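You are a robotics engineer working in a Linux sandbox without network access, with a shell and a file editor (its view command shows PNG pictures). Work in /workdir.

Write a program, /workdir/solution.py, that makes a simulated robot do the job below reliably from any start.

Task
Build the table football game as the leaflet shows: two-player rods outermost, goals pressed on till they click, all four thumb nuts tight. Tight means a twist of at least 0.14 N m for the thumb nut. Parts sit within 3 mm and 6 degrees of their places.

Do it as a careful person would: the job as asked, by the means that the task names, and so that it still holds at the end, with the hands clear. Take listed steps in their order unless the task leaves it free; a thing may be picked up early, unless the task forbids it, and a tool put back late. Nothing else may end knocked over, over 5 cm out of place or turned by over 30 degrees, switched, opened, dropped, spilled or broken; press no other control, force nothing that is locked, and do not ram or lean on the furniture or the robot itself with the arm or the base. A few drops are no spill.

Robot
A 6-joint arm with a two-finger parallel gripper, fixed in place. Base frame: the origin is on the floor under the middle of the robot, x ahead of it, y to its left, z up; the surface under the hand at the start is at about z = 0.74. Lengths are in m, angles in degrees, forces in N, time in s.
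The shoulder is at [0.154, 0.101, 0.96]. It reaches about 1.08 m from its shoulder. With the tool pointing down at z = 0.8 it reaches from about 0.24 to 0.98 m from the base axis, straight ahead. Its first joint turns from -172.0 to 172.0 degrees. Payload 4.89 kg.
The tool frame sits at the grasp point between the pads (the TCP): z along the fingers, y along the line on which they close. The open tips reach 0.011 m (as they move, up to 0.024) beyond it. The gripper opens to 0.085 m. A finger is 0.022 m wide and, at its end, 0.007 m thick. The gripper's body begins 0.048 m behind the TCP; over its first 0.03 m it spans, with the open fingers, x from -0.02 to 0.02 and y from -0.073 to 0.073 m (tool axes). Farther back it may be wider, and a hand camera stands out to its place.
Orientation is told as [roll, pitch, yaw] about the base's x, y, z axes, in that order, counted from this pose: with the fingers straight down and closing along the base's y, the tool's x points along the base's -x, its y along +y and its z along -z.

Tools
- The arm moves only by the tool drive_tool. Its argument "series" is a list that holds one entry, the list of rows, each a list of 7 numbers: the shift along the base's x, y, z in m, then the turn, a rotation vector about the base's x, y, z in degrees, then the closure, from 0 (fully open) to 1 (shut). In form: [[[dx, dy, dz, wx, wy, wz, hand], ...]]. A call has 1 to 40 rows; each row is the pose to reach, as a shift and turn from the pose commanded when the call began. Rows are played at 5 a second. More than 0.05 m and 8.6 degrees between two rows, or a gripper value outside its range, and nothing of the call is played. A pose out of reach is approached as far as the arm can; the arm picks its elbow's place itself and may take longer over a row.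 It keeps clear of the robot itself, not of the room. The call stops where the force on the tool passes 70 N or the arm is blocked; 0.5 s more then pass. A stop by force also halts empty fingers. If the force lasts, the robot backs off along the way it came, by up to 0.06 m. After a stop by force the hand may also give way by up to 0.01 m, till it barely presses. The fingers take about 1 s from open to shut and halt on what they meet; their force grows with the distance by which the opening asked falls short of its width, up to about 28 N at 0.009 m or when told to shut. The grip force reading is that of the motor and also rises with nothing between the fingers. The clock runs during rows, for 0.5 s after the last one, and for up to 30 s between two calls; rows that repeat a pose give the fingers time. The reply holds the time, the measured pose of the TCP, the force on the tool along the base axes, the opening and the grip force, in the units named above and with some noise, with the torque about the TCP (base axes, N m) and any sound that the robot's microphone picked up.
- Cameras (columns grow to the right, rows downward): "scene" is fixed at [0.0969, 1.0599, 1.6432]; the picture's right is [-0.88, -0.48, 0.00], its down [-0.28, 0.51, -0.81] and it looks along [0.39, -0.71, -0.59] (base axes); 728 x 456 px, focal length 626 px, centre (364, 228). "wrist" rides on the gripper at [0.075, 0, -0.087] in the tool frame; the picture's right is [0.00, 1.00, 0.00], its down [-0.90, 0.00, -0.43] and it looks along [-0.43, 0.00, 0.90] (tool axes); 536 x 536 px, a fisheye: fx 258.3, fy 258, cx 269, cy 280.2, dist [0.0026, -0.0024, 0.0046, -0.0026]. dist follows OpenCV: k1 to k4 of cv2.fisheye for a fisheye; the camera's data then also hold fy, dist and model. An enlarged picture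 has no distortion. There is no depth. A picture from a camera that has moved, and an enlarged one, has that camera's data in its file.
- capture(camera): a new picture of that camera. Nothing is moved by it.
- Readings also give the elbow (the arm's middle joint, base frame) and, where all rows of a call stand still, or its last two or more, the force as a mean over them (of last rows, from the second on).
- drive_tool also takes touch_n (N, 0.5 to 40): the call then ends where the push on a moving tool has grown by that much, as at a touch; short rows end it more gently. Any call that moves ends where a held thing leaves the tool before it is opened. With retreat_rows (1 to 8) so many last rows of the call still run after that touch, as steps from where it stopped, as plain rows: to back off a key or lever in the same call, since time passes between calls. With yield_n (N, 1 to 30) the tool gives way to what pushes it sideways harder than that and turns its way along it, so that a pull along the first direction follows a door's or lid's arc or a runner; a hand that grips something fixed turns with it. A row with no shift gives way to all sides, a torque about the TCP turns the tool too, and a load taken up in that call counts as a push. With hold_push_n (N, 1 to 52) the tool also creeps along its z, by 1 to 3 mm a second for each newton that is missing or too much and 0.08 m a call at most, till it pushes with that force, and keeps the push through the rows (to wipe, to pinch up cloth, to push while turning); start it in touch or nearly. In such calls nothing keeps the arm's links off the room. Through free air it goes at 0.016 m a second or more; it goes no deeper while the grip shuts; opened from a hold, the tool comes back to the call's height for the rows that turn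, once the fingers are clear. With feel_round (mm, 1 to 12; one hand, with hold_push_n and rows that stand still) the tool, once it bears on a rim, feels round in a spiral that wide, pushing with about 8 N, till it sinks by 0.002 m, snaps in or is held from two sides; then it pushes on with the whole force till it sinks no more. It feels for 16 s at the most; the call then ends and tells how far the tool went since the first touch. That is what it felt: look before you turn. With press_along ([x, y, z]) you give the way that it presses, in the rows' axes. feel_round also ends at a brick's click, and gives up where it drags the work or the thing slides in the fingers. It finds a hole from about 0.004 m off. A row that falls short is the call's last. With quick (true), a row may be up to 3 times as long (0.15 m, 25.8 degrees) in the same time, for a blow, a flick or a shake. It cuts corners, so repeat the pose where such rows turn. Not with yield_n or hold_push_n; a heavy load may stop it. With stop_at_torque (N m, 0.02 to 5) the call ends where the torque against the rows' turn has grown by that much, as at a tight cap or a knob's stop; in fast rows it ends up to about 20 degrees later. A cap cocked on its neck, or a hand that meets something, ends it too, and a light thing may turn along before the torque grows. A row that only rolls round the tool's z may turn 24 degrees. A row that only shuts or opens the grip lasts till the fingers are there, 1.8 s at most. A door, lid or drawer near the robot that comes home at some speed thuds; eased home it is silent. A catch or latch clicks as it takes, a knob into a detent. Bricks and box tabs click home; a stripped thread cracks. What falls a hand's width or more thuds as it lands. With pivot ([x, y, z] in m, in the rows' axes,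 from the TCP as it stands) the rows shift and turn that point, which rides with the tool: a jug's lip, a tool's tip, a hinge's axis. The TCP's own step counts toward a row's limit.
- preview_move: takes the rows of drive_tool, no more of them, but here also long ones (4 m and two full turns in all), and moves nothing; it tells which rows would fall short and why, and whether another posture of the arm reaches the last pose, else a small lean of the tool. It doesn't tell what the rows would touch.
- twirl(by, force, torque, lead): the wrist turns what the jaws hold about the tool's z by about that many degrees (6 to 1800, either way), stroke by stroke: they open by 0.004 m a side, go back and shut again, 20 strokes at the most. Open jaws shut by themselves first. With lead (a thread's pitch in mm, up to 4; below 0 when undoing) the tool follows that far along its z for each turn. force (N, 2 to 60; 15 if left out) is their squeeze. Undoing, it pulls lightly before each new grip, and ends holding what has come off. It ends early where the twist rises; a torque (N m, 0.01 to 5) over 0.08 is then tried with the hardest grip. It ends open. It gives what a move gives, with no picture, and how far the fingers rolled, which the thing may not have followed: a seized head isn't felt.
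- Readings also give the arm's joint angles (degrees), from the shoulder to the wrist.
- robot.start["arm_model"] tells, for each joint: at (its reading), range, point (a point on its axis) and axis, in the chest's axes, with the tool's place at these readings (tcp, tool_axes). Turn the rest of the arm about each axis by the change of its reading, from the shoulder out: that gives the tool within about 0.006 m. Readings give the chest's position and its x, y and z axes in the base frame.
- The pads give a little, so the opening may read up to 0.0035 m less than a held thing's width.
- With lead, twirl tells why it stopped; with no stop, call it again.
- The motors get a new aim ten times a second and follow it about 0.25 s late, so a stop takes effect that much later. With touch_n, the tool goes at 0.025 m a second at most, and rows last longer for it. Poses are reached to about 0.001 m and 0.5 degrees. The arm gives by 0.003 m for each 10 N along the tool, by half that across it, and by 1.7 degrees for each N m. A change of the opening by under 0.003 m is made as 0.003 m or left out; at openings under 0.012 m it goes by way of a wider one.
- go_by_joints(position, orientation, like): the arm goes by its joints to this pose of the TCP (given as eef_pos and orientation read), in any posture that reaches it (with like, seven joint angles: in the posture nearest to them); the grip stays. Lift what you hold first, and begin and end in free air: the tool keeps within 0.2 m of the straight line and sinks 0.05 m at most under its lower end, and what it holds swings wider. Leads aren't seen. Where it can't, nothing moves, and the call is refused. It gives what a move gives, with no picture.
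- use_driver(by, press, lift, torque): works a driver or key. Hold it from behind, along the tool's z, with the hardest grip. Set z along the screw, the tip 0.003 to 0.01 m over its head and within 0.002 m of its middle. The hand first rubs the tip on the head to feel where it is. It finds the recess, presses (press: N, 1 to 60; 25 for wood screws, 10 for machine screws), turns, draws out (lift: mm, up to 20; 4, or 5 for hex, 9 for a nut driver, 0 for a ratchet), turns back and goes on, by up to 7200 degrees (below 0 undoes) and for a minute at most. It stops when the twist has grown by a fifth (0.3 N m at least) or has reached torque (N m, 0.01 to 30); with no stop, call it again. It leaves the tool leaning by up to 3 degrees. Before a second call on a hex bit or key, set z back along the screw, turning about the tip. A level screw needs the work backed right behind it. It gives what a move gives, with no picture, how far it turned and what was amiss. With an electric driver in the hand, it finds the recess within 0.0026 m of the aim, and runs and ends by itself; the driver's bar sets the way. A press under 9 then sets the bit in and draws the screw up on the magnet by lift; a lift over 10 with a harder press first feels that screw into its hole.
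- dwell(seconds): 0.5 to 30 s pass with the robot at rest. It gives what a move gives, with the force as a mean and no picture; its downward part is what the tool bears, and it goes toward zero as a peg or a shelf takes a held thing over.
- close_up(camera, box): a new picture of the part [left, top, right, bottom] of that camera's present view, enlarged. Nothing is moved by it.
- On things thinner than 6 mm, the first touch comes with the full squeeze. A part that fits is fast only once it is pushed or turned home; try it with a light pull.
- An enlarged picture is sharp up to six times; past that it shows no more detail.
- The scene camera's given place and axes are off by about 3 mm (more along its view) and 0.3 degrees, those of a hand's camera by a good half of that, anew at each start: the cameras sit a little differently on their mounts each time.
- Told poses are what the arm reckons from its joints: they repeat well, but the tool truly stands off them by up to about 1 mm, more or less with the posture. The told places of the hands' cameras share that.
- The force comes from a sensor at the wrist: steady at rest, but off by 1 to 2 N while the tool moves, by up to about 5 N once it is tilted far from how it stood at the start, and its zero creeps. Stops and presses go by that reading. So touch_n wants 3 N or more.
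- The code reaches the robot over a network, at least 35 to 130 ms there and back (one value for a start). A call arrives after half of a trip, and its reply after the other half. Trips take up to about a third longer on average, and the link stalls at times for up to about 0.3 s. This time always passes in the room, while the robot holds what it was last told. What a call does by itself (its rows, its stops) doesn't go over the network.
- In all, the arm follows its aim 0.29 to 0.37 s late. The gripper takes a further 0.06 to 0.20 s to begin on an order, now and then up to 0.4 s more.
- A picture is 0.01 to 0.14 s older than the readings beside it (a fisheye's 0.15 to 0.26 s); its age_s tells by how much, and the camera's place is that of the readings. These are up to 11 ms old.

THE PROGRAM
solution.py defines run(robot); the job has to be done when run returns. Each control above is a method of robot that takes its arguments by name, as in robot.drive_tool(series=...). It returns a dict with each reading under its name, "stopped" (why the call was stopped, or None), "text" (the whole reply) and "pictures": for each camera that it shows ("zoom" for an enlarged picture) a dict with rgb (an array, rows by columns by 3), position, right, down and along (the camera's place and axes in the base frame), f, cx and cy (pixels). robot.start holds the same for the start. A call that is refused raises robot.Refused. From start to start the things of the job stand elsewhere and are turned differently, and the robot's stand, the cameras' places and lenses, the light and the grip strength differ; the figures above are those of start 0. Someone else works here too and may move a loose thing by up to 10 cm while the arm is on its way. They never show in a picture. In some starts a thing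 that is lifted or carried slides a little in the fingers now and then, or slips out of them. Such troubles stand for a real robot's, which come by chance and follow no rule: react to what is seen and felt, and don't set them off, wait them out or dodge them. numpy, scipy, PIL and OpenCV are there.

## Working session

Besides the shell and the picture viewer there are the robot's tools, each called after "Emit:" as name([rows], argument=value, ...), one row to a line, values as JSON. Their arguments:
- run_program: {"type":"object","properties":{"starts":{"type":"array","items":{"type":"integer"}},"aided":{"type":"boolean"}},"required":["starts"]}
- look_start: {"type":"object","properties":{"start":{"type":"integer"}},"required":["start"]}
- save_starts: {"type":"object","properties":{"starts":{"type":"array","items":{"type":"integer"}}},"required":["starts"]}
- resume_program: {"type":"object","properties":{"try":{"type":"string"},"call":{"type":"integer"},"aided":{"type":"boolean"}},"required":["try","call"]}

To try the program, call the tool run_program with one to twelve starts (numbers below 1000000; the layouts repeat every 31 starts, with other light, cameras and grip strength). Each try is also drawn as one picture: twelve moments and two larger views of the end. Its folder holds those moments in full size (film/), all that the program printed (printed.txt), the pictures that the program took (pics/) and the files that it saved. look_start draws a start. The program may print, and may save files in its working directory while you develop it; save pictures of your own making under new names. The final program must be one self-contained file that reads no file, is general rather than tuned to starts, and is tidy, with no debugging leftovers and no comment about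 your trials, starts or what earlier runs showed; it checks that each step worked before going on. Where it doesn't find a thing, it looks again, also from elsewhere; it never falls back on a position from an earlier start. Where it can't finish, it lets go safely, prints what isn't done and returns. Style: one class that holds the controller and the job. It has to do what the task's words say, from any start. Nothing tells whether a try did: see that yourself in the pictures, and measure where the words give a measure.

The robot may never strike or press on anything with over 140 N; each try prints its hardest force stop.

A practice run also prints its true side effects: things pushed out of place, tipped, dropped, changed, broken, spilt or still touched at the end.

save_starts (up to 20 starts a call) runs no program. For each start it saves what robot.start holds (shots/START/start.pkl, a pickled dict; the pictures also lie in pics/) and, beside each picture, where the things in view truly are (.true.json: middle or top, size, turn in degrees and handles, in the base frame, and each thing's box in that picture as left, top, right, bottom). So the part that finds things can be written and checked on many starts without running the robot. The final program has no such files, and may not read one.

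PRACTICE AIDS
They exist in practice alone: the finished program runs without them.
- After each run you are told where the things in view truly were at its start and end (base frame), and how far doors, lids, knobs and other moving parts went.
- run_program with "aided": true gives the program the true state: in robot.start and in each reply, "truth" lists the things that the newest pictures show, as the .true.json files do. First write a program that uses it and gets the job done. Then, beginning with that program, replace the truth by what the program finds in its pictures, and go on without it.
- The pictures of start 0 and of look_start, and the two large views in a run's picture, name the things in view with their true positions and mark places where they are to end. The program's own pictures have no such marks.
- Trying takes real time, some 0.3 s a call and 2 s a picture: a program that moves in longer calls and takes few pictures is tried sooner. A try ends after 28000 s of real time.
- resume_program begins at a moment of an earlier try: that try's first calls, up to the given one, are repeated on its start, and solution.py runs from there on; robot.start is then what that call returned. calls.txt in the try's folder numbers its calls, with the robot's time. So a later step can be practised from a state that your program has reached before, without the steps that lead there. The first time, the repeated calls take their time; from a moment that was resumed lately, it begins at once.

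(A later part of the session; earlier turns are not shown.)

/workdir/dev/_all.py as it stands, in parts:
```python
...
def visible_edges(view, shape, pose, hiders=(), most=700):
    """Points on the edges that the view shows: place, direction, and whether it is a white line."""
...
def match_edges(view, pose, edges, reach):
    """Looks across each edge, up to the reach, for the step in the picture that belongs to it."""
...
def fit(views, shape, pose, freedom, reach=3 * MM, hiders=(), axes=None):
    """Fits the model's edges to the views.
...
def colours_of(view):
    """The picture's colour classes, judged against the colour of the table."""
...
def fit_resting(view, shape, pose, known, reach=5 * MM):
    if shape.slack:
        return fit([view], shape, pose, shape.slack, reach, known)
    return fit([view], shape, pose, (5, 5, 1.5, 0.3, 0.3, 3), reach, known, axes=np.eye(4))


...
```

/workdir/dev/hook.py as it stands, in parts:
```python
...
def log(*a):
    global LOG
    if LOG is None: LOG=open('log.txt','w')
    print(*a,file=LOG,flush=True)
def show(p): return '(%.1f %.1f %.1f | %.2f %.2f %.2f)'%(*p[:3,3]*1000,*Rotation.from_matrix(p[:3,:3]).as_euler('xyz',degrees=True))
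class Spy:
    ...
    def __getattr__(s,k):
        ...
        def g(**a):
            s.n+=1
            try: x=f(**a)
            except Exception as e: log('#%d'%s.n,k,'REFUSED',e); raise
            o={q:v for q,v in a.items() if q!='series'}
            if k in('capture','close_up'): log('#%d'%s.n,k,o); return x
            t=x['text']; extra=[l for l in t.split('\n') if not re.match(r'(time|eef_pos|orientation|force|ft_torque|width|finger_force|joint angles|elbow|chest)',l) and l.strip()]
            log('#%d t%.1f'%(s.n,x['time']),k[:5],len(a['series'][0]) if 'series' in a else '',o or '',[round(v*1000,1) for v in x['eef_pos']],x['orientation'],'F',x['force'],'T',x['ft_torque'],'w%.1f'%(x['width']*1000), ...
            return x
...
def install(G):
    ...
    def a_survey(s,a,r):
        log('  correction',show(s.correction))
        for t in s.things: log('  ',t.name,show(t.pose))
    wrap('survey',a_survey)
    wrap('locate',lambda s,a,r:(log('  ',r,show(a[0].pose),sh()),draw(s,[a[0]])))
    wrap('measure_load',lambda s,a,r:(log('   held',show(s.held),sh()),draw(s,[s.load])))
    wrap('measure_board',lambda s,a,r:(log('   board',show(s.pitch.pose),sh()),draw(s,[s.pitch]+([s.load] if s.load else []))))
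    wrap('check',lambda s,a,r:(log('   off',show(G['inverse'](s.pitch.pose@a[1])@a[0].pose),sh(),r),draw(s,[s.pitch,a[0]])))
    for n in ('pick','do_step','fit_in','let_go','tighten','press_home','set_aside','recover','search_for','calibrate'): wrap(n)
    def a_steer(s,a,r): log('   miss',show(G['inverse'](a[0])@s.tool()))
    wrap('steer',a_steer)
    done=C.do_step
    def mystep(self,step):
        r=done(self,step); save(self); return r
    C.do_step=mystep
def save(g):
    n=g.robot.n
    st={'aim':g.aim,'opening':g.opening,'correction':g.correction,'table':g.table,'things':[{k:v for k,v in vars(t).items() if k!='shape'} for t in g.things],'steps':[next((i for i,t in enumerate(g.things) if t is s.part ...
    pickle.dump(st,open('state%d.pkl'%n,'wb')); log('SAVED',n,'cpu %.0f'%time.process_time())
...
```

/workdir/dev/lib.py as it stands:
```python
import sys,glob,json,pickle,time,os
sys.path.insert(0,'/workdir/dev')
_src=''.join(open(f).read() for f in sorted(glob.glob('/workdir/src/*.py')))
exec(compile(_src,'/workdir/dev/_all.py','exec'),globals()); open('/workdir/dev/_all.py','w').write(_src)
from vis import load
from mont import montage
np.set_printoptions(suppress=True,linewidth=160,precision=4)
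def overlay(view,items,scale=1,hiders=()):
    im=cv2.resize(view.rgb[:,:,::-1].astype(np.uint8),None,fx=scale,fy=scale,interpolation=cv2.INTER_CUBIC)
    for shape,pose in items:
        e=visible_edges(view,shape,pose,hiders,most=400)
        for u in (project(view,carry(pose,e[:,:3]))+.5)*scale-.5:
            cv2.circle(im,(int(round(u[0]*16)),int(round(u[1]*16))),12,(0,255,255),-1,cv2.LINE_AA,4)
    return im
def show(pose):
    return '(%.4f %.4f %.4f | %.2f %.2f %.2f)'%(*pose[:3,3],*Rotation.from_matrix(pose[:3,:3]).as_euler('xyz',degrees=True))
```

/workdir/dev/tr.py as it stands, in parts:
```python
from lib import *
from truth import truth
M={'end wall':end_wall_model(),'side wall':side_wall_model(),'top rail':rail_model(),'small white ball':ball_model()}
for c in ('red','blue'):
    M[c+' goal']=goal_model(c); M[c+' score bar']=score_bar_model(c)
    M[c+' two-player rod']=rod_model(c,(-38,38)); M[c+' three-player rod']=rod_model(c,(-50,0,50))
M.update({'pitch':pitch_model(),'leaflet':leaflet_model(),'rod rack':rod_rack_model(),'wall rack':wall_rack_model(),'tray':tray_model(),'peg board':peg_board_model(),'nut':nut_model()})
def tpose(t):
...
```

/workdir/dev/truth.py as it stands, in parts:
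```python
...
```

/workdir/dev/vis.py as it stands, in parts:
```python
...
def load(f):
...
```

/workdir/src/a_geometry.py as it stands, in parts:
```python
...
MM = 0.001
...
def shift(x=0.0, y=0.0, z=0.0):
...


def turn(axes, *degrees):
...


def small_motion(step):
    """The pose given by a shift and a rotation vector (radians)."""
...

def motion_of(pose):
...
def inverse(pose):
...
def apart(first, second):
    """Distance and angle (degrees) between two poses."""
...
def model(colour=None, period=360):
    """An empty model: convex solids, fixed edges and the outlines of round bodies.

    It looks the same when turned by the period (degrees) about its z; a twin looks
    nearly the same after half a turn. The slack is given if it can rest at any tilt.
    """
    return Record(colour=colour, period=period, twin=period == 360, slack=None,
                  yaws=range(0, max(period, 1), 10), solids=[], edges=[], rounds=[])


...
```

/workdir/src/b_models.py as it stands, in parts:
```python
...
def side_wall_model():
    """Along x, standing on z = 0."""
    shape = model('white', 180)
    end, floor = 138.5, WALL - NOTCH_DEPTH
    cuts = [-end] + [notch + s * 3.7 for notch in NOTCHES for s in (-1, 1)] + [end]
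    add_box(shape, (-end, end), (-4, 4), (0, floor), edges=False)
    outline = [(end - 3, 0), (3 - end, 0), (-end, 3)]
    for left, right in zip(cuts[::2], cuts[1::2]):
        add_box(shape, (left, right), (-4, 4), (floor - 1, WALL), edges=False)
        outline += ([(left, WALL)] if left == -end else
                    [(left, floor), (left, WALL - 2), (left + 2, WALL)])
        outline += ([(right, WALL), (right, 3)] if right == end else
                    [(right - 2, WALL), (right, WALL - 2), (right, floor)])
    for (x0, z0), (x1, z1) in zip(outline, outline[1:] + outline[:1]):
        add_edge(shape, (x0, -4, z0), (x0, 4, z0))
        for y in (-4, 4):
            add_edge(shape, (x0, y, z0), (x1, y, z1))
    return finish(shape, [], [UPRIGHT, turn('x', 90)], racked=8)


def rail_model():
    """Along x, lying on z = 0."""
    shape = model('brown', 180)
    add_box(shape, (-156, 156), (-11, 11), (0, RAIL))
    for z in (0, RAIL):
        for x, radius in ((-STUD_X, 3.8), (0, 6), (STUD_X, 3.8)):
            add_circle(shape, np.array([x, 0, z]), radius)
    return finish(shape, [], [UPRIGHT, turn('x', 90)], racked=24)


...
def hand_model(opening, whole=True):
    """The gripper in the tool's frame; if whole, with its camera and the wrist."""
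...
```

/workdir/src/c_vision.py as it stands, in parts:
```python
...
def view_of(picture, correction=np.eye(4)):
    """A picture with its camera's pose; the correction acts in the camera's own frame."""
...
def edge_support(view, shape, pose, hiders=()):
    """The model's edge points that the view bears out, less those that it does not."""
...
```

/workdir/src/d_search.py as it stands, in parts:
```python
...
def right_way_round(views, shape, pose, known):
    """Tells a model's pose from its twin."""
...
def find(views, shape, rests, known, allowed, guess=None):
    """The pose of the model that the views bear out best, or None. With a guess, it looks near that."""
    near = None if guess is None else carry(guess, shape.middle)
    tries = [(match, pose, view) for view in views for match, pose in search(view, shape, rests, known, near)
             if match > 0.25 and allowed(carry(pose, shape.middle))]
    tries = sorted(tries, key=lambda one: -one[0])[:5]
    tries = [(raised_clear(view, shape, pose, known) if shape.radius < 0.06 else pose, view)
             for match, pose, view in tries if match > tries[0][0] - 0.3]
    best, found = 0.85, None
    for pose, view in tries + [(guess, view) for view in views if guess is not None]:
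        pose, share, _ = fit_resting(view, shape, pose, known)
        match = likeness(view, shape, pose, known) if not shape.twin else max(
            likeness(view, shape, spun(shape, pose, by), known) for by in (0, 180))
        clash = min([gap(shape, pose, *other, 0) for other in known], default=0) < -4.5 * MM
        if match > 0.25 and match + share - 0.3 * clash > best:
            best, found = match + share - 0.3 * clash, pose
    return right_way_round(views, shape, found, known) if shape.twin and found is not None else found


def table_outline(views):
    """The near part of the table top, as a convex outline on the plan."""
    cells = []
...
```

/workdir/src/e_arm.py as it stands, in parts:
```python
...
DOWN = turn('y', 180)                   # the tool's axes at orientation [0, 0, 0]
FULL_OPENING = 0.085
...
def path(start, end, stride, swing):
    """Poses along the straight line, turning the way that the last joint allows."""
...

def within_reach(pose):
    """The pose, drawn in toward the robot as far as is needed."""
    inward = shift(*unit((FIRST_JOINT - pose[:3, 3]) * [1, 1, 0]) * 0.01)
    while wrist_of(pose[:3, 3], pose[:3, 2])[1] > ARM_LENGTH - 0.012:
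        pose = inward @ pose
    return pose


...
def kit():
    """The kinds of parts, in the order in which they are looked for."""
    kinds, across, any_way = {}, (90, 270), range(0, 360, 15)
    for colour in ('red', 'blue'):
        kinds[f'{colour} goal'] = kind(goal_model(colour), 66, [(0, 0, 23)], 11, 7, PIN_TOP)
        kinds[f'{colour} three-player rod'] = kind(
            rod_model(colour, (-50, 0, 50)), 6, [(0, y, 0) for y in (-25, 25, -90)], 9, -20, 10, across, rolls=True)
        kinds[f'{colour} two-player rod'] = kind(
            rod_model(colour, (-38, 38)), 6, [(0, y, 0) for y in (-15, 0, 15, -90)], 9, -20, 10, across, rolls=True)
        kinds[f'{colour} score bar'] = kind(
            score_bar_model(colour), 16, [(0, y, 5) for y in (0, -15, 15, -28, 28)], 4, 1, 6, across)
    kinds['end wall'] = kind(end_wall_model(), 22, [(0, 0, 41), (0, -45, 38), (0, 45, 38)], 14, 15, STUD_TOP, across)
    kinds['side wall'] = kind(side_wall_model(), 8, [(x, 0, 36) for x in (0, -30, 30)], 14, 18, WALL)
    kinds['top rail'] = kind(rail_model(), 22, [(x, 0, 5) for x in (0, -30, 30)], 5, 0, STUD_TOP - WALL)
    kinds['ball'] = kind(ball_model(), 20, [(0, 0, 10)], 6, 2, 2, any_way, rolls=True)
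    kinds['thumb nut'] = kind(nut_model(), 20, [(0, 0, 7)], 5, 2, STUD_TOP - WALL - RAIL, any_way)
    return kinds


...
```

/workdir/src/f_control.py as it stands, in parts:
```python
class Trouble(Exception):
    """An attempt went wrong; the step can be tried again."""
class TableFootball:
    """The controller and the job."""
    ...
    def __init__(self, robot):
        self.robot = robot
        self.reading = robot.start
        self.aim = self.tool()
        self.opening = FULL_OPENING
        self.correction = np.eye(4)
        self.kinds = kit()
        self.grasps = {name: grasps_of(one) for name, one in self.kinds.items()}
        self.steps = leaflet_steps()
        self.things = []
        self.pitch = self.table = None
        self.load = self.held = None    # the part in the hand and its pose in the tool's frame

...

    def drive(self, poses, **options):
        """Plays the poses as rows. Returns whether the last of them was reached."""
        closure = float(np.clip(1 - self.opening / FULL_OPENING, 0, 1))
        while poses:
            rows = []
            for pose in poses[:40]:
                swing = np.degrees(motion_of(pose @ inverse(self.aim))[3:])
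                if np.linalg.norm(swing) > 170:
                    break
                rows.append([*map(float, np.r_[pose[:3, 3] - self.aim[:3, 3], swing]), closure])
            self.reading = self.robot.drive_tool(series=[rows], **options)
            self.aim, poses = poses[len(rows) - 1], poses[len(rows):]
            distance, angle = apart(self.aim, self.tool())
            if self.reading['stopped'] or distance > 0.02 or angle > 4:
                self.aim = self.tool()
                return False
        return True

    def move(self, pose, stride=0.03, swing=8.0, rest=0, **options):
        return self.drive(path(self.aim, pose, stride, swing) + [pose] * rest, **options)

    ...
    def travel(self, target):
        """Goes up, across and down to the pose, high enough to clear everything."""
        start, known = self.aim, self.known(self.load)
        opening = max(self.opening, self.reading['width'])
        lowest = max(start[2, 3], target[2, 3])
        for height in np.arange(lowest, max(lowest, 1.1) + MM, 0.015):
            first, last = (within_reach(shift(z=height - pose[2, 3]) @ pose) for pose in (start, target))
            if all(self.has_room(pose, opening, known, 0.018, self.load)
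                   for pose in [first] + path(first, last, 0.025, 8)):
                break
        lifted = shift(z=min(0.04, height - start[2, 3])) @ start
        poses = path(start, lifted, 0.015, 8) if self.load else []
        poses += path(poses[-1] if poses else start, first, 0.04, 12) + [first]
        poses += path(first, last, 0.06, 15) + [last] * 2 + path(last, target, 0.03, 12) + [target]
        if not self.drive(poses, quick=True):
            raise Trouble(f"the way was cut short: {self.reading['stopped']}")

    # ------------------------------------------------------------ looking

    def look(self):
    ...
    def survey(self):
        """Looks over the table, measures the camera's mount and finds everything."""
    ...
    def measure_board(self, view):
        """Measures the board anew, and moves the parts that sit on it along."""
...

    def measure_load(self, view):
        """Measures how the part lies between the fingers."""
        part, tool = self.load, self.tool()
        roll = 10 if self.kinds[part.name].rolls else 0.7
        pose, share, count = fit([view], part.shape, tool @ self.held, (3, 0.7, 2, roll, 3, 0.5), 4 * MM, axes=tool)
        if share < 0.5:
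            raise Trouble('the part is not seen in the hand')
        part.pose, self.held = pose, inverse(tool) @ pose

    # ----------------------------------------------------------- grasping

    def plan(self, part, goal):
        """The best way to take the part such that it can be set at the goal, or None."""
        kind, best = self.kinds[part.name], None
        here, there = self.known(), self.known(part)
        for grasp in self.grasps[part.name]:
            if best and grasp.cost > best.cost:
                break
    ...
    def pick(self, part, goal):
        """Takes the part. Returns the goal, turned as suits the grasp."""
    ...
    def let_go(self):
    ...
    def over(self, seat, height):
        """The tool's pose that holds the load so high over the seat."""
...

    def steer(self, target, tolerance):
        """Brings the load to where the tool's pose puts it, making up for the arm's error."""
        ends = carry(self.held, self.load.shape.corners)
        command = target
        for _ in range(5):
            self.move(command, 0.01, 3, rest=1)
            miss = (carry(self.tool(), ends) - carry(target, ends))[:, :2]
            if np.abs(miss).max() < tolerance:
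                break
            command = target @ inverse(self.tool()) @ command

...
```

```bash
cd /workdir && python3 - <<'E'
import re
p='src/c_vision.py'; s=open(p).read()
s+='''

def slid_to_match(view, shape, pose, direction, span, hiders=()):
    """Slides the model along the direction to where the view bears out most of its edges."""
    poses = [shift(*direction * offset) @ pose for offset in np.arange(-span, span, 1.5 * MM)]
    return max([pose, *poses], key=lambda one: edge_support(view, shape, one, hiders))
'''
open(p,'w').write(s)
E
cat > dev/s3.py <<'E'
from tr import *
import hook
st=pickle.load(open('/workdir/runs/010_start1/state50.pkl','rb'))
P={'board':'pitch','ball':'small white ball','thumb nut':'nut'}
things=[Record(**t,shape=M[P.get(t['name'],t['name'])]) for t in st['things']]
fs=sorted(glob.glob('/workdir/runs/010_start1/pics/*wrist.png')); print(fs[-3:])
v=view_of(load(fs[-3]),st['correction'])
v.hiders=[(hand_model(0.026,False),shift(.7342,-.5268,.8817)@turn('xyz',.1,-.3,-4)@DOWN)]
part=[t for t in things if t.name=='side wall'][1]
known=[(t.shape,t.pose) for t in things if t is not part]
t0=time.time()
p,sh,n=fit_resting(v,part.shape,part.pose,known); print(show(p),sh,n,time.time()-t0)
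sc=[(round(o*1000),round(edge_support(v,part.shape,shift(*p[:3,0]*o)@p,known))) for o in np.arange(-.08,.08,.0015)]
print(sc,time.time()-t0)
c=colours_of(v); cv2.imwrite('/workdir/dev/a.png',np.hstack([v.rgb[...,::-1].astype(np.uint8),np.dstack([c['white']*255,c['white']*255,c['black']*255]).astype(np.uint8)]))
E
cd dev && python3 s3.py
```

```text
['/workdir/runs/010_start1/pics/066_wrist.png', '/workdir/runs/010_start1/pics/071_wrist.png', '/workdir/runs/010_start1/pics/085_wrist.png']
(0.7343 -0.5267 0.7487 | -0.01 0.06 -4.10) 0.7254509018036072 499 0.09465575218200684
[(-80, 284), (-78, 287), (-77, 289), (-76, 331), (-74, 306), (-72, 341), (-71, 330), (-69, 306), (-68, 337), (-66, 353), (-65, 362), (-63, 403), (-62, 330), (-60, 327), (-59, 319), (-57, 304), (-56, 326), (-54, 288), (-53, 285), (-51, 253), (-50, 242), (-48, 230), (-47, 239), (-45, 218), (-44, 216), (-42, 213), (-41, 204), (-39, 200), (-38, 208), (-36, 222), (-35, 222), (-33, 220), (-32, 218), (-30, 218), (-29, 214), (-27, 229), (-26, 223), (-24, 224), (-23, 222), (-21, 199), (-20, 211), (-18, 194), (-17, 206), (-15, 202), (-14, 187), (-12, 180), (-11, 202), (-9, 183), (-8, 182), (-6, 171), (-5, 161), (-3, 187), (-2, 175), (0, 207), (1, 156), (3, 155), (4, 142), (6, 124), (7, 141), (9, 128), (10, 111), (12, 100), (13, 74), (15, 67), (16, 60), (18, 58), (19, 44), (21, 43), (22, 39), (24, 34), (25, 25), (27, 35), (28, 49), (30, 47), (31, 45), (33, 43), (34, 43), (36, 39), (37, 59), (39, 42), (40, 44), (42, 44), (43, 30), (45, 30), (46, 35), (48, 35), (49, 39), (51, 25), (52, 24), (54, 26), (55, 28), (57, 36), (58, 0), (60, -7), (61, -43), (63, -55), (64, -24), (66, -60), (67, -58), (69, -46), (70, -60), (72, -48), (73, -41), (75, -42), (76, -50), (78, -52), (79, -48)] 1.390244960784912
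```

View /workdir/dev/a.png

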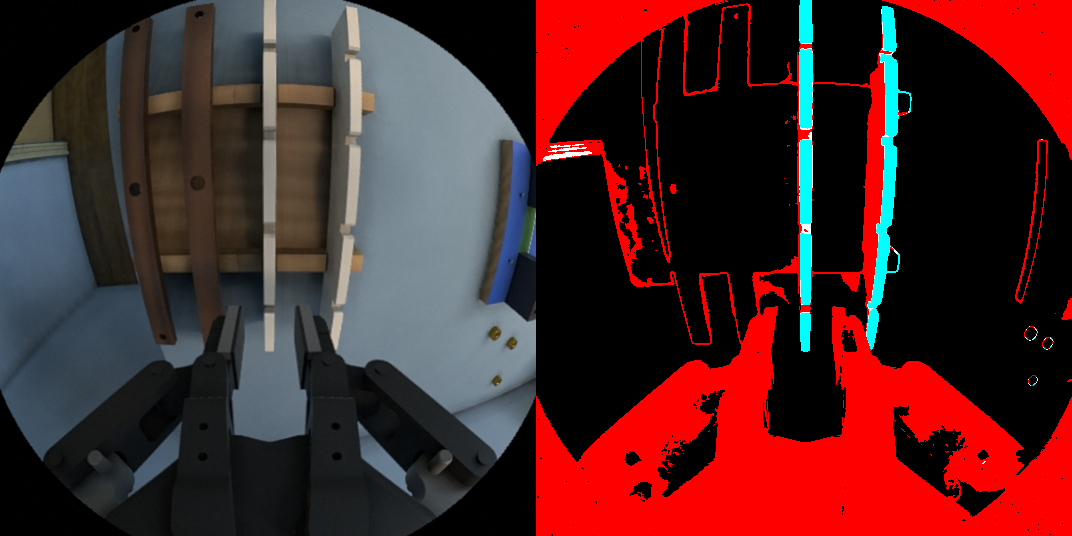

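```bash
cd /workdir && python3 - <<'E'
p='src/d_search.py'; s=open(p).read()
s=s.replace('''        if match > 0.25 and match + share - 0.3 * clash > best:
            best, found = match + share - 0.3 * clash, pose
    return right_way_round(views, shape, found, known) if shape.twin and found is not None else found
''','''        if match > 0.25 and match + share - 0.3 * clash > best:
            best, found, witness = match + share - 0.3 * clash, pose, view
    if found is not None and shape.repeats:
        found = slid_to_match(witness, shape, found, found[:3, 0], 0.08, known)
        found = fit_resting(witness, shape, found, known, 3 * MM)[0]
    return right_way_round(views, shape, found, known) if shape.twin and found is not None else found
''')
open(p,'w').write(s)
p='src/a_geometry.py'; s=open(p).read()
s=s.replace('''    nearly the same after half a turn. The slack is given if it can rest at any tilt.
    """
    return Record(colour=colour, period=period, twin=period == 360, slack=None,
''','''    nearly the same after half a turn, and one that repeats does so after a shift along
    its x. The slack is given if it can rest at any tilt.
    """
    return Record(colour=colour, period=period, twin=period == 360, repeats=False, slack=None,
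''')
open(p,'w').write(s)
p='src/b_models.py'; s=open(p).read()
s=s.replace("""    shape = model('white', 180)
""","""    shape = model('white', 180)
    shape.repeats = True
""").replace("""    shape = model('brown', 180)
""","""    shape = model('brown', 180)
    shape.repeats = True
""")
open(p,'w').write(s)

p='src/f_control.py'; s=open(p).read()
a=s.index("    def drive(self"); b=s.index("    def move(self")
s=s[:a]+'''    def wrench(self):
        return np.r_[self.reading['force'], self.reading['ft_torque']]

    def take_reply(self, reading):
        self.reading = reading
        self.sounds += reading['text'].lower()

    def drive(self, poses, **options):
        """Plays the poses as rows. Returns whether the last of them was reached."""
        closure = float(np.clip(1 - self.opening / FULL_OPENING, 0, 1))
        while poses:
            rows = []
            for pose in poses[:40]:
                swing = np.degrees(motion_of(pose @ inverse(self.aim))[3:])
                if np.linalg.norm(swing) > 170:
                    break
                rows.append([*map(float, np.r_[pose[:3, 3] - self.aim[:3, 3], swing]), closure])
            self.take_reply(self.robot.drive_tool(series=[rows], **options))
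            line, poses = [self.aim] + poses[:len(rows)], poses[len(rows):]
            self.aim = line[-1]
            distance, angle = apart(self.aim, self.tool())
            if self.reading['stopped'] or distance > 0.02 or angle > 4:
                self.aim = nearest_on(line, self.tool())
                return False
        return True

'''+s[b:]
s=s.replace("""        self.load = self.held = None    # the part""","""        self.sounds, self.zero = '', self.wrench()
        self.load = self.held = None    # the part""")
s=s.replace("""            raise Trouble(f"the way was cut short: {self.reading['stopped']}")
""","""            raise Trouble(f"the way was cut short: {self.reading['stopped']}")
        self.aim = self.aim @ small_motion(motion_of(inverse(self.aim) @ self.tool()) / 2)
""")
a=s.index("    def measure_load(self"); b=s.index("    # ----------------------------------------------------------- grasping")
s=s[:a]+'''    def measure_load(self, view):
        """Measures how the part lies between the fingers."""
        part, tool = self.load, self.tool()
        roll = 10 if self.kinds[part.name].rolls else 0.3
        freedom = (3, 0.5, 2, roll, 3, 0.3)
        pose, share, _ = fit([view], part.shape, tool @ self.held, freedom, 4 * MM, axes=tool)
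        if share < 0.5:
            raise Trouble('the part is not seen in the hand')
        part.pose, self.held = pose, inverse(tool) @ pose

'''+s[b:]
a=s.index("    def steer(self")
s=s[:a]+'''    def height_over(self, seat):
        return (inverse(self.pitch.pose) @ self.tool() @ self.held)[2, 3] - seat[2, 3]

    def borne(self):
        """Whether something holds the load up, at its middle or at an end."""
        felt = self.wrench() - self.zero
        return felt[2] > 2 or np.linalg.norm(felt[3:5]) > 0.2

    def ease(self):
        """Gives way sideways to the guides that the load runs in."""
        felt = self.wrench() - self.zero
        give = shift(*self.aim[:3, 3] + np.r_[felt[:2] * 0.15 * MM, 0]) @ turn('z', felt[5] * 1.7)
        if np.linalg.norm(felt[:2]) > 1.5 or abs(felt[5]) > 0.12:
            return give @ shift(*-self.aim[:3, 3]) @ self.aim
        return self.aim

    def wiggle(self, size):
        """Rubs the load round on what it bears on, till that lets it in."""
        middle = (self.aim @ self.held)[:3, 3]
        arm = self.load.shape.radius
        poses = []
        for k in range(1, 17):
            angle, reach = k * np.pi / 4, size * min(k / 6, 1, (16 - k) / 5)
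            twist = np.degrees(0.7 * reach / max(arm, 0.05)) * np.sin(1.5 * angle)
            poses.append(shift(*middle + reach * np.array([np.cos(angle), np.sin(angle), 0]))
                         @ turn('z', twist) @ shift(*-middle) @ self.aim)
        self.drive(poses + poses[-1:])

    def lower(self, seat, floor):
        """Feels the load down its guides till it bears, no higher than the floor over its seat."""
        entry, snags = self.kinds[self.load.name].entry, 0
        for _ in range(40):
            height = self.height_over(seat)
            if self.borne() and height < floor:
                return
            if height < -4 * MM:
                raise Trouble('it met nothing at its seat')
            if self.borne():
                snags += 1
                if snags > 5:
                    break
                self.wiggle((1 + 0.5 * snags) * MM)
            elif entry - 4 * MM > height > 6 * MM:
                self.move(shift(z=-min(height - 2 * MM, 0.024)) @ self.ease(), 2.5 * MM, touch_n=5)
            else:
                self.move(shift(z=-2.2 * MM) @ self.ease(), 1.1 * MM, rest=2)
        raise Trouble('it does not go in')

    def line_up(self, seat):
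        """Holds the load just over its guides."""
        entry = self.kinds[self.load.name].entry
        aside = shift(x=-3 * MM) if 'goal' in self.load.name else np.eye(4)
        self.travel(self.over(seat @ aside, entry + 0.012))
        view = self.look()
        self.measure_load(view)
        self.measure_board(view)
        self.move(self.over(seat, entry + 2 * MM), 3 * MM, 3, rest=2)
        self.zero = self.wrench()

    def press_home(self, seat):
        """Presses the goal on its pins till it clicks."""
        for force in (12, 20, 30):
            self.drive([self.aim] * 8, hold_push_n=force)
            self.aim = shift(z=self.tool()[2, 3] - self.aim[2, 3]) @ self.aim
            if 'click' in self.sounds:
                return

    def tighten(self, seat):
        """Runs the nut down its stud."""
        for _ in range(3):
            self.take_reply(self.robot.twirl(by=1800, force=15, torque=0.2, lead=1))
            self.aim = self.tool()
            if self.reading['stopped']:
                break

    def fit_in(self, seat):
        """Sets the load into its seat."""
        name = self.load.name
        self.line_up(seat)
        self.sounds = ''
        if 'goal' in name:
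            self.lower(seat, 5 * MM)
            self.press_home(seat)
        elif 'nut' in name:
            self.lower(seat, 9 * MM)
            self.tighten(seat)
        else:
            self.lower(seat, 2 * MM)

    def check(self, part, seat):
        """Looks whether the part sits in its seat."""
        self.travel(shift(z=0.03) @ self.aim)
        view = self.look()
        self.measure_board(view)
        pose, share, _ = fit([view], part.shape, self.pitch.pose @ seat, (1.5, 1.5, 1.5, 1, 1, 1), 4 * MM,
                             self.known(part))
        part.pose, part.seat = pose, inverse(self.pitch.pose) @ pose

    def do_step(self, step):
        goal = self.pitch.pose @ step.seat
        loose = [thing for thing in self.things if thing.name == step.name and thing.seat is None]
        part = min(loose, key=lambda thing: getattr(self.plan(thing, goal), 'cost', np.inf))
        seat = inverse(self.pitch.pose) @ self.pick(part, goal)
        self.fit_in(seat)
        self.let_go()
        self.check(part, seat)
        step.part = part
'''
open(p,'w').write(s)

p='src/e_arm.py'; s=open(p).read()
s=s.replace('''def within_reach(pose):''','''def nearest_on(line, pose):
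    """The pose on the way through the line's poses that is nearest to the given one."""
    way = [start @ small_motion(share * motion_of(inverse(start) @ end))
           for start, end in zip(line, line[1:]) for share in np.linspace(0, 1, 21)]
    return min(way, key=lambda one: np.dot(apart(one, pose), (1, 0.5 * MM)))


def within_reach(pose):''')
open(p,'w').write(s)

p='dev/hook.py'; s=open(p).read()
s=s.replace("if not re.match(r'(time|","if not re.match(r'(joints allow|stopped in|time|")
s=s.replace("'STOP '+x['stopped'] if","'STOP '+x['stopped'][:70] if")
s=s.replace("            t=x['text'];","            if s.n%97==0 or k=='twirl': log('KEYS',list(x))\n            t=x['text'];")
s=s.replace("'search_for','calibrate')","'search_for','calibrate','wiggle')")
open(p,'w').write(s)
E
cat > dev/t1.py <<'E'


def run(robot):
    import sys; sys.path.insert(0,'/workdir/dev'); import hook
    hook.install(globals())
    g=TableFootball(hook.Spy(robot))
    g.survey(); hook.save(g)
    for step in g.steps[:13]:
        g.do_step(step)
E
dev/build.sh dev/t1.py; python3 -c "import solution"
```

```text
(no output)
```

Emit:
run_program(starts=[1])

```text
start 1: the program crashed; ended at 180 s after 75 calls; force stops 0; side effects: tf side0 is still touched; picture: runs/011_start1/film.png
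truly, at the start (base frame, m): end wall middle [0.719, -0.3, 0.768], turned 79.0 degrees; side wall middle [0.675, -0.466, 0.773], turned -4.0 degrees; top rail middle [0.667, -0.576, 0.769], turned -4.0 degrees; red score bar middle [0.491, 0.333, 0.753], turned -65.0 degrees; small white ball middle [0.85, 0.387, 0.75], turned 70.0 degrees; end wall middle [0.783, -0.367, 0.768], turned -88.0 degrees; side wall middle [0.671, -0.522, 0.773], turned -4.0 degrees; top rail middle [0.663, -0.629, 0.769], turned -4.0 degrees; blue score bar middle [0.503, 0.43, 0.753], turned -16.0 degrees; small white ball middle [0.743, 0.562, 0.75], turned -177.0 degrees; red two-player rod middle [0.697, 0.25, 0.78], turned -90.0 degrees; blue three-player rod middle [0.697, 0.35, 0.78], turned -90.0 degrees; red three-player rod middle [0.578, 0.179, 0.768], turned -99.0 degrees; blue two-player rod middle [0.697, 0.3, 0.78], turned -90.0 degrees; red goal middle [0.737, 0.465, 0.757], turned 147.0 degrees; blue goal middle [0.619, 0.457, 0.757], turned 163.0 degrees
truly, at the end (base frame, m): end wall middle [0.712, -0.205, 0.788], turned 89.0 degrees; side wall middle [0.801, -0.062, 0.83], turned -90.0 degrees; top rail middle [0.667, -0.576, 0.769], turned -4.0 degrees; red score bar middle [0.491, 0.333, 0.753], turned -65.0 degrees; small white ball middle [0.85, 0.387, 0.75], turned 70.0 degrees; end wall middle [0.713, 0.084, 0.788], turned -90.0 degrees; side wall middle [0.671, -0.522, 0.773], turned -4.0 degrees; top rail middle [0.663, -0.629, 0.769], turned -4.0 degrees; blue score bar middle [0.503, 0.43, 0.753], turned -16.0 degrees; small white ball middle [0.743, 0.562, 0.75], turned -177.0 degrees; red two-player rod middle [0.697, 0.25, 0.78], turned -90.0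 degrees; blue three-player rod middle [0.697, 0.35, 0.78], turned -90.0 degrees; red three-player rod middle [0.578, 0.179, 0.768], turned -99.0 degrees; blue two-player rod middle [0.697, 0.3, 0.78], turned -90.0 degrees; red goal middle [0.737, 0.465, 0.757], turned 147.0 degrees; blue goal middle [0.619, 0.457, 0.757], turned 163.0 degrees
Traceback (most recent call last):
  File "solution.py", line 1261, in run
    g.do_step(step)
    ~~~~~~~~~^^^^^^
  File "/workdir/dev/hook.py", line 67, in mystep
    r=done(self,step); save(self); return r
  File "/workdir/dev/hook.py", line 32, in g
    r=f(self,*a,**k)
  File "solution.py", line 1249, in do_step
    self.fit_in(seat)
    ~~~~~~~~~~~^^^^^^
  File "/workdir/dev/hook.py", line 32, in g
    r=f(self,*a,**k)
  File "solution.py", line 1233, in fit_in
    self.lower(seat, 2 * MM)
    ~~~~~~~~~~^^^^^^^^^^^^^^
  File "solution.py", line 1192, in lower
    raise Trouble('it does not go in')
<run_path>.Trouble: it does not go in
```

```bash
cd /workdir && cat > dev/lg.sh <<'E'
#!/bin/bash
# lg.sh run from to : compact log between call numbers
awk -v a=$2 -v b=${3:-99999} '/^#[0-9]+/{n=substr($1,2)+0} n>=a&&n<=b' /workdir/runs/$1/log.txt | grep -v -E "capture|^> (measure_|locate|let_go)" | sed "s/, / /g; s/'//g; s/ drive / /; s/{quick: True}/q/; s/  */ /g" | cut -c1-${4:-200}
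E
chmod +x dev/lg.sh; dev/lg.sh 011_start1 19
```

```text
#19 t61.8 16 q [781.5 -367.2 875.0] [0.0 0.1 2.7] F [-0.2 -0.1 0.5] T [0.01 -0.02 0.0] w39.9 g0 
 view 10
 True (782.5 -367.2 740.1 | 0.06 -0.01 -87.46) share 0.81 n 442
#21 t66.6 15 {touch_n: 7} [782.5 -367.1 791.2] [0.0 0.1 2.7] F [-0.4 -0.5 0.5] T [0.04 -0.04 0.03] w39.9 g0 
#22 t68.3 2 [782.6 -367.1 791.2] [-0.1 0.1 2.7] F [-0.4 0.1 3.2] T [0.01 0.33 -0.05] w21.9 g42 mean force: [-0.31 -0.3 0.8]
> fit_in 
#23 t72.6 18 q [712.8 84.1 891.2] [0.1 0.2 0.3] F [-0.2 -0.4 -1.0] T [0.04 0.0 0.02] w21.9 g42 
 view 11
 held (1.0 -0.1 51.9 | 179.55 -0.08 -89.94) share 0.88 n 294
 board (713.0 -61.1 760.2 | -0.10 0.05 -89.87) share 1.00 n 500
#25 t74.6 5 [713.9 84.5 882.0] [-0.1 -0.5 0.3] F [-0.3 0.3 -0.8] T [-0.06 -0.03 0.01] w21.9 g42 mean force: [-0.23 0.04 -0.94]
#26 t76.1 4 [713.7 84.7 879.5] [-0.1 -0.5 0.3] F [0.0 0.0 -0.7] T [0.0 0.03 0.02] w21.9 g42 mean force: [0.13 -0.13 -0.84]
#27 t77.6 4 [713.3 84.5 877.0] [-0.1 -0.4 0.3] F [-1.2 -0.6 -1.5] T [0.07 0.02 0.01] w21.9 g42 mean force: [-0.94 -0.33 -0.49]
#28 t79.2 4 [713.3 84.5 875.6] [-0.1 -0.4 0.3] F [-0.3 -0.2 -0.6] T [0.04 0.05 0.02] w21.9 g42 mean force: [-0.29 -0.13 -0.56]
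#29 t81.0 10 {touch_n: 5} [713.4 84.0 867.3] [-0.1 -0.4 0.2] F [-0.1 -0.4 0.0] T [0.06 0.1 0.01] w21.9 g42 STOP stopped in row 6: the force on the tool changed by as much as was aske 
#30 t82.3 10 {touch_n: 5} [713.9 84.2 866.3] [-0.2 -0.3 0.1] F [-0.4 0.1 0.2] T [0.04 0.09 -0.02] w21.9 g42 STOP stopped in row 4: the force on the tool changed by as much as was aske 
#31 t83.6 10 {touch_n: 5} [714.1 84.2 865.9] [-0.2 -0.2 0.1] F [0.3 0.2 0.5] T [0.01 0.17 0.0] w21.9 g42 STOP stopped in row 4: the force on the tool changed by as much as was aske 
> wiggle 
#32 t87.7 17 [713.2 84.2 865.6] [-0.1 -0.5 0.2] F [-0.2 0.3 -1.6] T [0.13 -0.05 -0.08] w21.9 g42 
#33 t90.4 10 {touch_n: 5} [713.5 84.7 841.8] [-0.2 -0.5 0.3] F [-0.3 -0.2 -0.6] T [0.09 0.0 0.0] w21.9 g42 
#34 t93.1 10 {touch_n: 5} [713.4 84.5 818.3] [-0.2 -0.5 0.3] F [-0.4 -0.9 -0.5] T [0.13 0.03 0.0] w21.9 g42 
#35 t94.2 2 {touch_n: 5} [713.3 84.4 813.8] [-0.2 -0.5 0.4] F [-0.4 -0.4 -0.3] T [0.08 0.0 0.0] w21.9 g42 
#36 t95.8 4 [713.3 84.5 811.9] [-0.1 -0.7 0.4] F [-0.4 -0.7 0.6] T [0.13 -0.11 0.03] w21.9 g42 mean force: [-0.63 -0.77 0.64]
#37 t97.3 2 [713.3 84.5 811.9] [-0.1 -0.7 0.4] F [0.1 -0.8 0.2] T [0.12 0.03 0.01] w32.0 g0 mean force: [-0.19 -0.79 0.45]
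#38 t98.8 4 [713.2 84.4 851.7] [-0.1 -0.8 0.4] F [-0.3 -0.3 0.0] T [0.03 -0.02 0.0] w32.0 g0 
> check end wall 
#39 t100.9 7 q [713.3 84.6 881.0] [-0.1 -0.7 0.4] F [-0.5 -0.7 -0.2] T [0.1 -0.06 0.0] w32.0 g0 mean force: [-0.54 -0.71 -0.05]
 view 12
 board (713.0 -61.0 760.4 | -0.14 0.09 -89.85) share 1.00 n 533
 off (0.2 0.4 -0.4 | 0.19 -0.44 0.16) share 0.95 n 418 None
SAVED 40 cpu 28
> do_step end wall
> pick end wall 
#41 t105.0 13 q [718.4 -300.1 874.5] [0.3 0.0 -10.6] F [0.1 -0.3 0.3] T [0.03 0.02 0.01] w39.9 g0 
 view 13
 True (719.0 -300.4 740.1 | -0.07 -0.14 79.17) share 0.80 n 444
#43 t109.8 15 {touch_n: 7} [718.9 -300.7 791.2] [0.3 0.0 -10.6] F [0.3 -0.6 0.7] T [0.07 0.05 0.02] w39.9 g0 
#44 t111.5 2 [718.8 -300.5 791.3] [-0.1 -0.4 -10.7] F [0.0 -0.1 0.4] T [0.02 0.0 0.01] w21.9 g42 mean force: [0.22 -0.53 0.67]
> fit_in 
#45 t114.6 12 q [713.8 -206.1 891.3] [-0.2 0.1 0.0] F [-0.1 -0.4 -0.7] T [0.06 0.0 0.01] w21.9 g42 
 view 14
 held (1.4 -0.1 51.9 | -179.10 -0.09 90.00) share 0.89 n 294
 board (712.4 -60.4 760.3 | -0.19 0.03 -89.92) share 1.00 n 418
#47 t116.8 6 [713.7 -205.7 882.2] [0.0 -0.3 0.0] F [-0.4 -0.8 -0.9] T [0.1 -0.05 0.01] w21.9 g42 mean force: [-0.15 -0.71 -0.89]
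#48 t118.3 4 [713.7 -205.6 880.4] [0.0 -0.3 0.0] F [-0.2 -1.1 -0.5] T [0.13 -0.02 0.01] w21.9 g42 mean force: [-0.09 -0.81 -0.75]
#49 t119.8 4 [713.9 -205.8 878.0] [0.0 -0.3 0.0] F [-0.3 -0.6 -0.5] T [0.07 -0.03 0.0] w21.9 g43 mean force: [-0.16 -0.51 -0.58]
#50 t121.3 4 [713.8 -205.6 875.5] [0.0 -0.3 0.0] F [-0.1 -0.1 -0.8] T [0.02 -0.01 0.01] w21.9 g42 mean force: [0.04 -0.18 -0.64]
#51 t123.0 10 {touch_n: 5} [713.8 -205.7 867.8] [0.0 -0.3 0.0] F [-0.5 -0.6 -1.4] T [0.06 0.03 0.02] w21.9 g42 STOP stopped in row 5: the force on the tool changed by as much as was aske 
#52 t124.0 10 {touch_n: 5} [713.7 -205.7 867.1] [0.1 -0.3 0.0] F [0.0 -0.6 -1.1] T [0.06 0.02 0.0] w21.9 g42 STOP stopped in row 2: the force on the tool changed by as much as was aske 
#53 t126.8 10 {touch_n: 5} [713.8 -205.9 843.4] [0.0 -0.3 0.0] F [-0.4 -0.4 -0.5] T [0.06 -0.01 0.02] w21.9 g42 
#54 t129.5 10 {touch_n: 5} [713.7 -205.6 819.9] [0.0 -0.3 0.0] F [-0.2 -0.9 -1.1] T [0.11 -0.01 0.02] w21.9 g41 
#55 t130.8 3 {touch_n: 5} [713.8 -205.5 814.3] [0.0 -0.4 0.0] F [-0.1 0.4 -0.4] T [-0.06 -0.01 0.01] w21.9 g42 
#56 t132.3 4 [713.7 -205.5 811.5] [0.0 -0.4 0.0] F [-0.3 -0.6 -0.4] T [0.05 -0.05 0.0] w21.9 g42 mean force: [-0.55 -0.5 -0.08]
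#57 t133.8 4 [713.7 -205.5 811.4] [0.0 -0.5 0.0] F [-1.8 0.0 3.0] T [0.04 -0.3 0.08] w21.9 g42 mean force: [-1.11 -0.23 2.84]
#58 t135.1 2 [713.8 -205.7 809.5] [0.0 -0.5 0.0] F [-0.1 -0.6 0.5] T [0.08 0.0 0.01] w32.0 g0 mean force: [-0.32 -0.54 1.04]
#59 t136.7 4 [713.2 -205.4 849.9] [0.0 -0.5 0.0] F [0.1 -0.1 -0.3] T [0.0 0.05 0.01] w32.0 g0 
> check end wall 
#60 t138.8 7 q [713.4 -205.4 879.5] [0.0 -0.5 0.0] F [0.3 -0.3 -0.3] T [0.01 0.05 0.0] w32.0 g0 mean force: [-0.09 -0.19 -0.17]
 view 15
 board (712.3 -60.3 760.5 | -0.23 0.04 -89.90) share 1.00 n 466
 off (-1.2 -0.5 0.2 | -0.17 1.01 -0.13) share 0.97 n 416 None
SAVED 61 cpu 30
> do_step side wall
> pick side wall 
#62 t142.2 11 q [674.0 -466.8 880.6] [-0.1 0.0 -3.8] F [0.1 0.0 0.2] T [-0.01 0.04 0.01] w26.0 g0 mean force: [-0.09 -0.59 0.07]
 view 16
 True (674.4 -466.2 748.5 | -0.13 -0.06 -4.18) share 0.94 n 519
#64 t148.1 15 {touch_n: 7} [674.7 -466.2 795.5] [-0.1 0.0 -4.3] F [0.2 -0.6 0.3] T [0.08 0.05 0.02] w26.0 g0 
#65 t149.8 2 [674.7 -466.2 795.4] [-0.1 0.0 -4.3] F [0.1 -0.4 0.3] T [0.06 0.02 0.02] w8.0 g42 mean force: [0.02 -0.54 0.29]
> fit_in 
#66 t154.2 18 q [801.3 -60.2 869.3] [-0.2 0.2 -90.1] F [-0.4 -0.4 0.0] T [0.04 -0.04 0.02] w8.0 g41 
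 view 17
 held (1.5 -0.4 44.8 | -179.88 -0.99 179.81) share 0.86 n 252
 board (712.6 -61.2 760.0 | -0.07 -0.02 -89.90) share 1.00 n 332
#68 t156.6 7 [801.5 -61.7 858.1] [-0.2 -0.6 -90.0] F [0.7 -1.5 3.4] T [0.48 0.06 -0.03] w8.0 g42 mean force: [0.17 -0.76 2.73]
#69 t158.1 4 [801.4 -61.9 857.0] [-0.2 -0.5 -90.0] F [-0.1 -1.1 5.3] T [0.46 0.05 0.01] w8.0 g41 mean force: [-0.18 -1.23 5.5]
#70 t159.6 4 [801.5 -62.1 853.6] [-0.3 -1.9 -90.0] F [-0.3 -0.3 2.5] T [-0.32 0.03 -0.02] w8.0 g42 mean force: [-0.39 -0.6 2.88]
> wiggle 
#71 t163.7 17 [800.9 -61.5 852.2] [-0.2 -1.2 -90.0] F [0.1 0.2 0.4] T [0.07 0.07 -0.02] w8.0 g42 
> wiggle 
#72 t167.8 17 [801.1 -61.5 852.2] [-0.3 -1.1 -90.2] F [0.0 0.2 0.3] T [0.07 0.1 -0.05] w8.0 g42 
> wiggle 
#73 t171.9 17 [800.9 -61.8 852.6] [-0.2 -1.3 -90.1] F [0.0 0.3 -0.1] T [-0.03 0.01 0.0] w8.0 g42 
> wiggle 
#74 t176.2 17 [801.0 -61.6 852.3] [-0.2 -1.1 -90.1] F [-1.1 0.8 0.8] T [-0.09 0.0 -0.16] w8.0 g42 
> wiggle 
#75 t180.3 17 [801.1 -61.8 852.4] [-0.3 -1.3 -90.3] F [0.0 0.1 -0.4] T [0.06 0.08 0.03] w8.0 g42 
```

```bash
cd /workdir && grep correction runs/011_start1/log.txt; cat > dev/s3.py <<'E'
from tr import *
st=pickle.load(open('/workdir/runs/011_start1/state61.pkl','rb'))
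fs=sorted(glob.glob('/workdir/runs/011_start1/pics/*wrist.png')); print(fs[-3:])
v=view_of(load(fs[-1]),st['correction'])
tool=shift(.8013,-.0602,.8693)@turn('xyz',-.2,.2,-90.1)@DOWN
print(show(inverse(tool)@v.told), show(inverse(tool)@v.pose))
v.hiders=[(hand_model(0.008,False),tool)]
m=M['side wall']
held=shift(0,0,.0474)@turn('xyz',180,0,180)
for fr in [(3,.5,2,.3,3,.3),(1,.5,1,.3,.3,.3),(.3,.3,.3,.1,.1,.1)]:
  for reach in (4,2,1):
    p,sh,n=fit([v],m,tool@held,fr,reach*MM,axes=tool); print(fr,reach,show(inverse(tool)@p),round(sh,2),n)
im=overlay(v,[(m,tool@held)],3)
cv2.imwrite('/workdir/dev/a.png',im[0:1300,600:1000].transpose(1,0,2))
e=visible_edges(v,m,tool@held); mt=match_edges(v,tool@held,e,2*MM)
import collections
g=collections.defaultdict(list)
for q,o,w,sc,gr in zip(e,mt.offset,mt.weight,mt.scale,mt.gradient):
    if abs(q[4])>.9: g[('cross',round(q[0]*1000,1),round(q[2]*1000))].append((o/sc*1000*np.sign(gr@(tool@held)[:3,0]),w))
    elif abs(q[3])>.9: g[('long',round(q[0]*1000/32)*32,round(q[1]*1000),round(q[2]*1000))].append((o/sc*1000*np.sign(gr@(tool@held)[:3,1]),w))
for k in sorted(g): print(k,len(g[k]),np.median(g[k],0).round(2))
E
cd dev && python3 s3.py
```

```text
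  correction (0.4 -0.3 -0.6 | 0.06 -0.03 -0.02)
['/workdir/runs/011_start1/pics/077_wrist.png', '/workdir/runs/011_start1/pics/080_wrist.png', '/workdir/runs/011_start1/pics/085_wrist.png']
(0.0746 -0.0009 -0.0869 | -25.47 0.09 90.07) (0.0751 -0.0006 -0.0874 | -25.41 0.06 90.07)
(3, 0.5, 2, 0.3, 3, 0.3) 4 (-0.0005 -0.0003 0.0465 | -179.88 -0.08 179.83) 0.77 255
(3, 0.5, 2, 0.3, 3, 0.3) 2 (-0.0005 -0.0003 0.0465 | -179.88 -0.08 179.83) 0.77 255
(3, 0.5, 2, 0.3, 3, 0.3) 1 (-0.0005 -0.0003 0.0465 | -179.88 -0.08 179.83) 0.77 255
(1, 0.5, 1, 0.3, 0.3, 0.3) 4 (-0.0006 -0.0003 0.0465 | -179.88 -0.05 179.83) 0.77 255
(1, 0.5, 1, 0.3, 0.3, 0.3) 2 (-0.0006 -0.0003 0.0465 | -179.88 -0.05 179.83) 0.77 255
(1, 0.5, 1, 0.3, 0.3, 0.3) 1 (-0.0006 -0.0003 0.0465 | -179.88 -0.05 179.83) 0.77 255
(0.3, 0.3, 0.3, 0.1, 0.1, 0.1) 4 (-0.0005 -0.0004 0.0468 | -179.97 -0.04 179.85) 0.77 258
(0.3, 0.3, 0.3, 0.1, 0.1, 0.1) 2 (-0.0005 -0.0004 0.0468 | -179.97 -0.04 179.85) 0.77 258
(0.3, 0.3, 0.3, 0.1, 0.1, 0.1) 1 (-0.0005 -0.0004 0.0468 | -179.97 -0.04 179.85) 0.77 258
('cross', np.float64(-101.7), 50) 5 [0.31 1.  ]
('cross', np.float64(-99.7), 40) 5 [1.2 1. ]
('cross', np.float64(-99.7), 48) 5 [0.34 1.  ]
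('cross', np.float64(-90.3), 50) 5 [-1.47  1.  ]
('cross', np.float64(-37.7), 50) 5 [1.12 1.  ]
('cross', np.float64(-28.3), 40) 5 [0.44 0.24]
('cross', np.float64(-28.3), 48) 5 [0.82 1.  ]
('cross', np.float64(-26.3), 50) 5 [0.97 1.  ]
('cross', np.float64(26.3), 50) 5 [0.   0.12]
('cross', np.float64(35.7), 48) 5 [1.02 1.  ]
('cross', np.float64(37.7), 50) 5 [1.14 1.  ]
('long', -128, -4, 50) 16 [-0.8  1. ]
('long', -128, 4, 50) 16 [-0.75  1.  ]
('long', -96, -4, 40) 3 [-0.76  1.  ]
('long', -96, -4, 50) 13 [-1.03  1.  ]
('long', -96, 4, 40) 3 [-0.65  1.  ]
('long', -96, 4, 50) 13 [-0.53  1.  ]
('long', -64, -4, 50) 21 [-1.11  1.  ]
('long', -64, 4, 50) 21 [-0.51  1.  ]
('long', -32, -4, 40) 2 [-1.  1.]
('long', -32, -4, 50) 14 [-1.04  1.  ]
('long', -32, 4, 40) 2 [-0.2  1. ]
('long', -32, 4, 50) 14 [-0.43  1.  ]
('long', 0, -4, 50) 2 [-0.61  1.  ]
('long', 0, 4, 50) 2 [-0.38  1.  ]
('long', 32, -4, 50) 7 [-0.68  1.  ]
('long', 32, 4, 50) 7 [-0.05  1.  ]
('long', 64, -4, 50) 1 [-0.68  1.  ]
('long', 64, 4, 50) 1 [-0.  1.]
```

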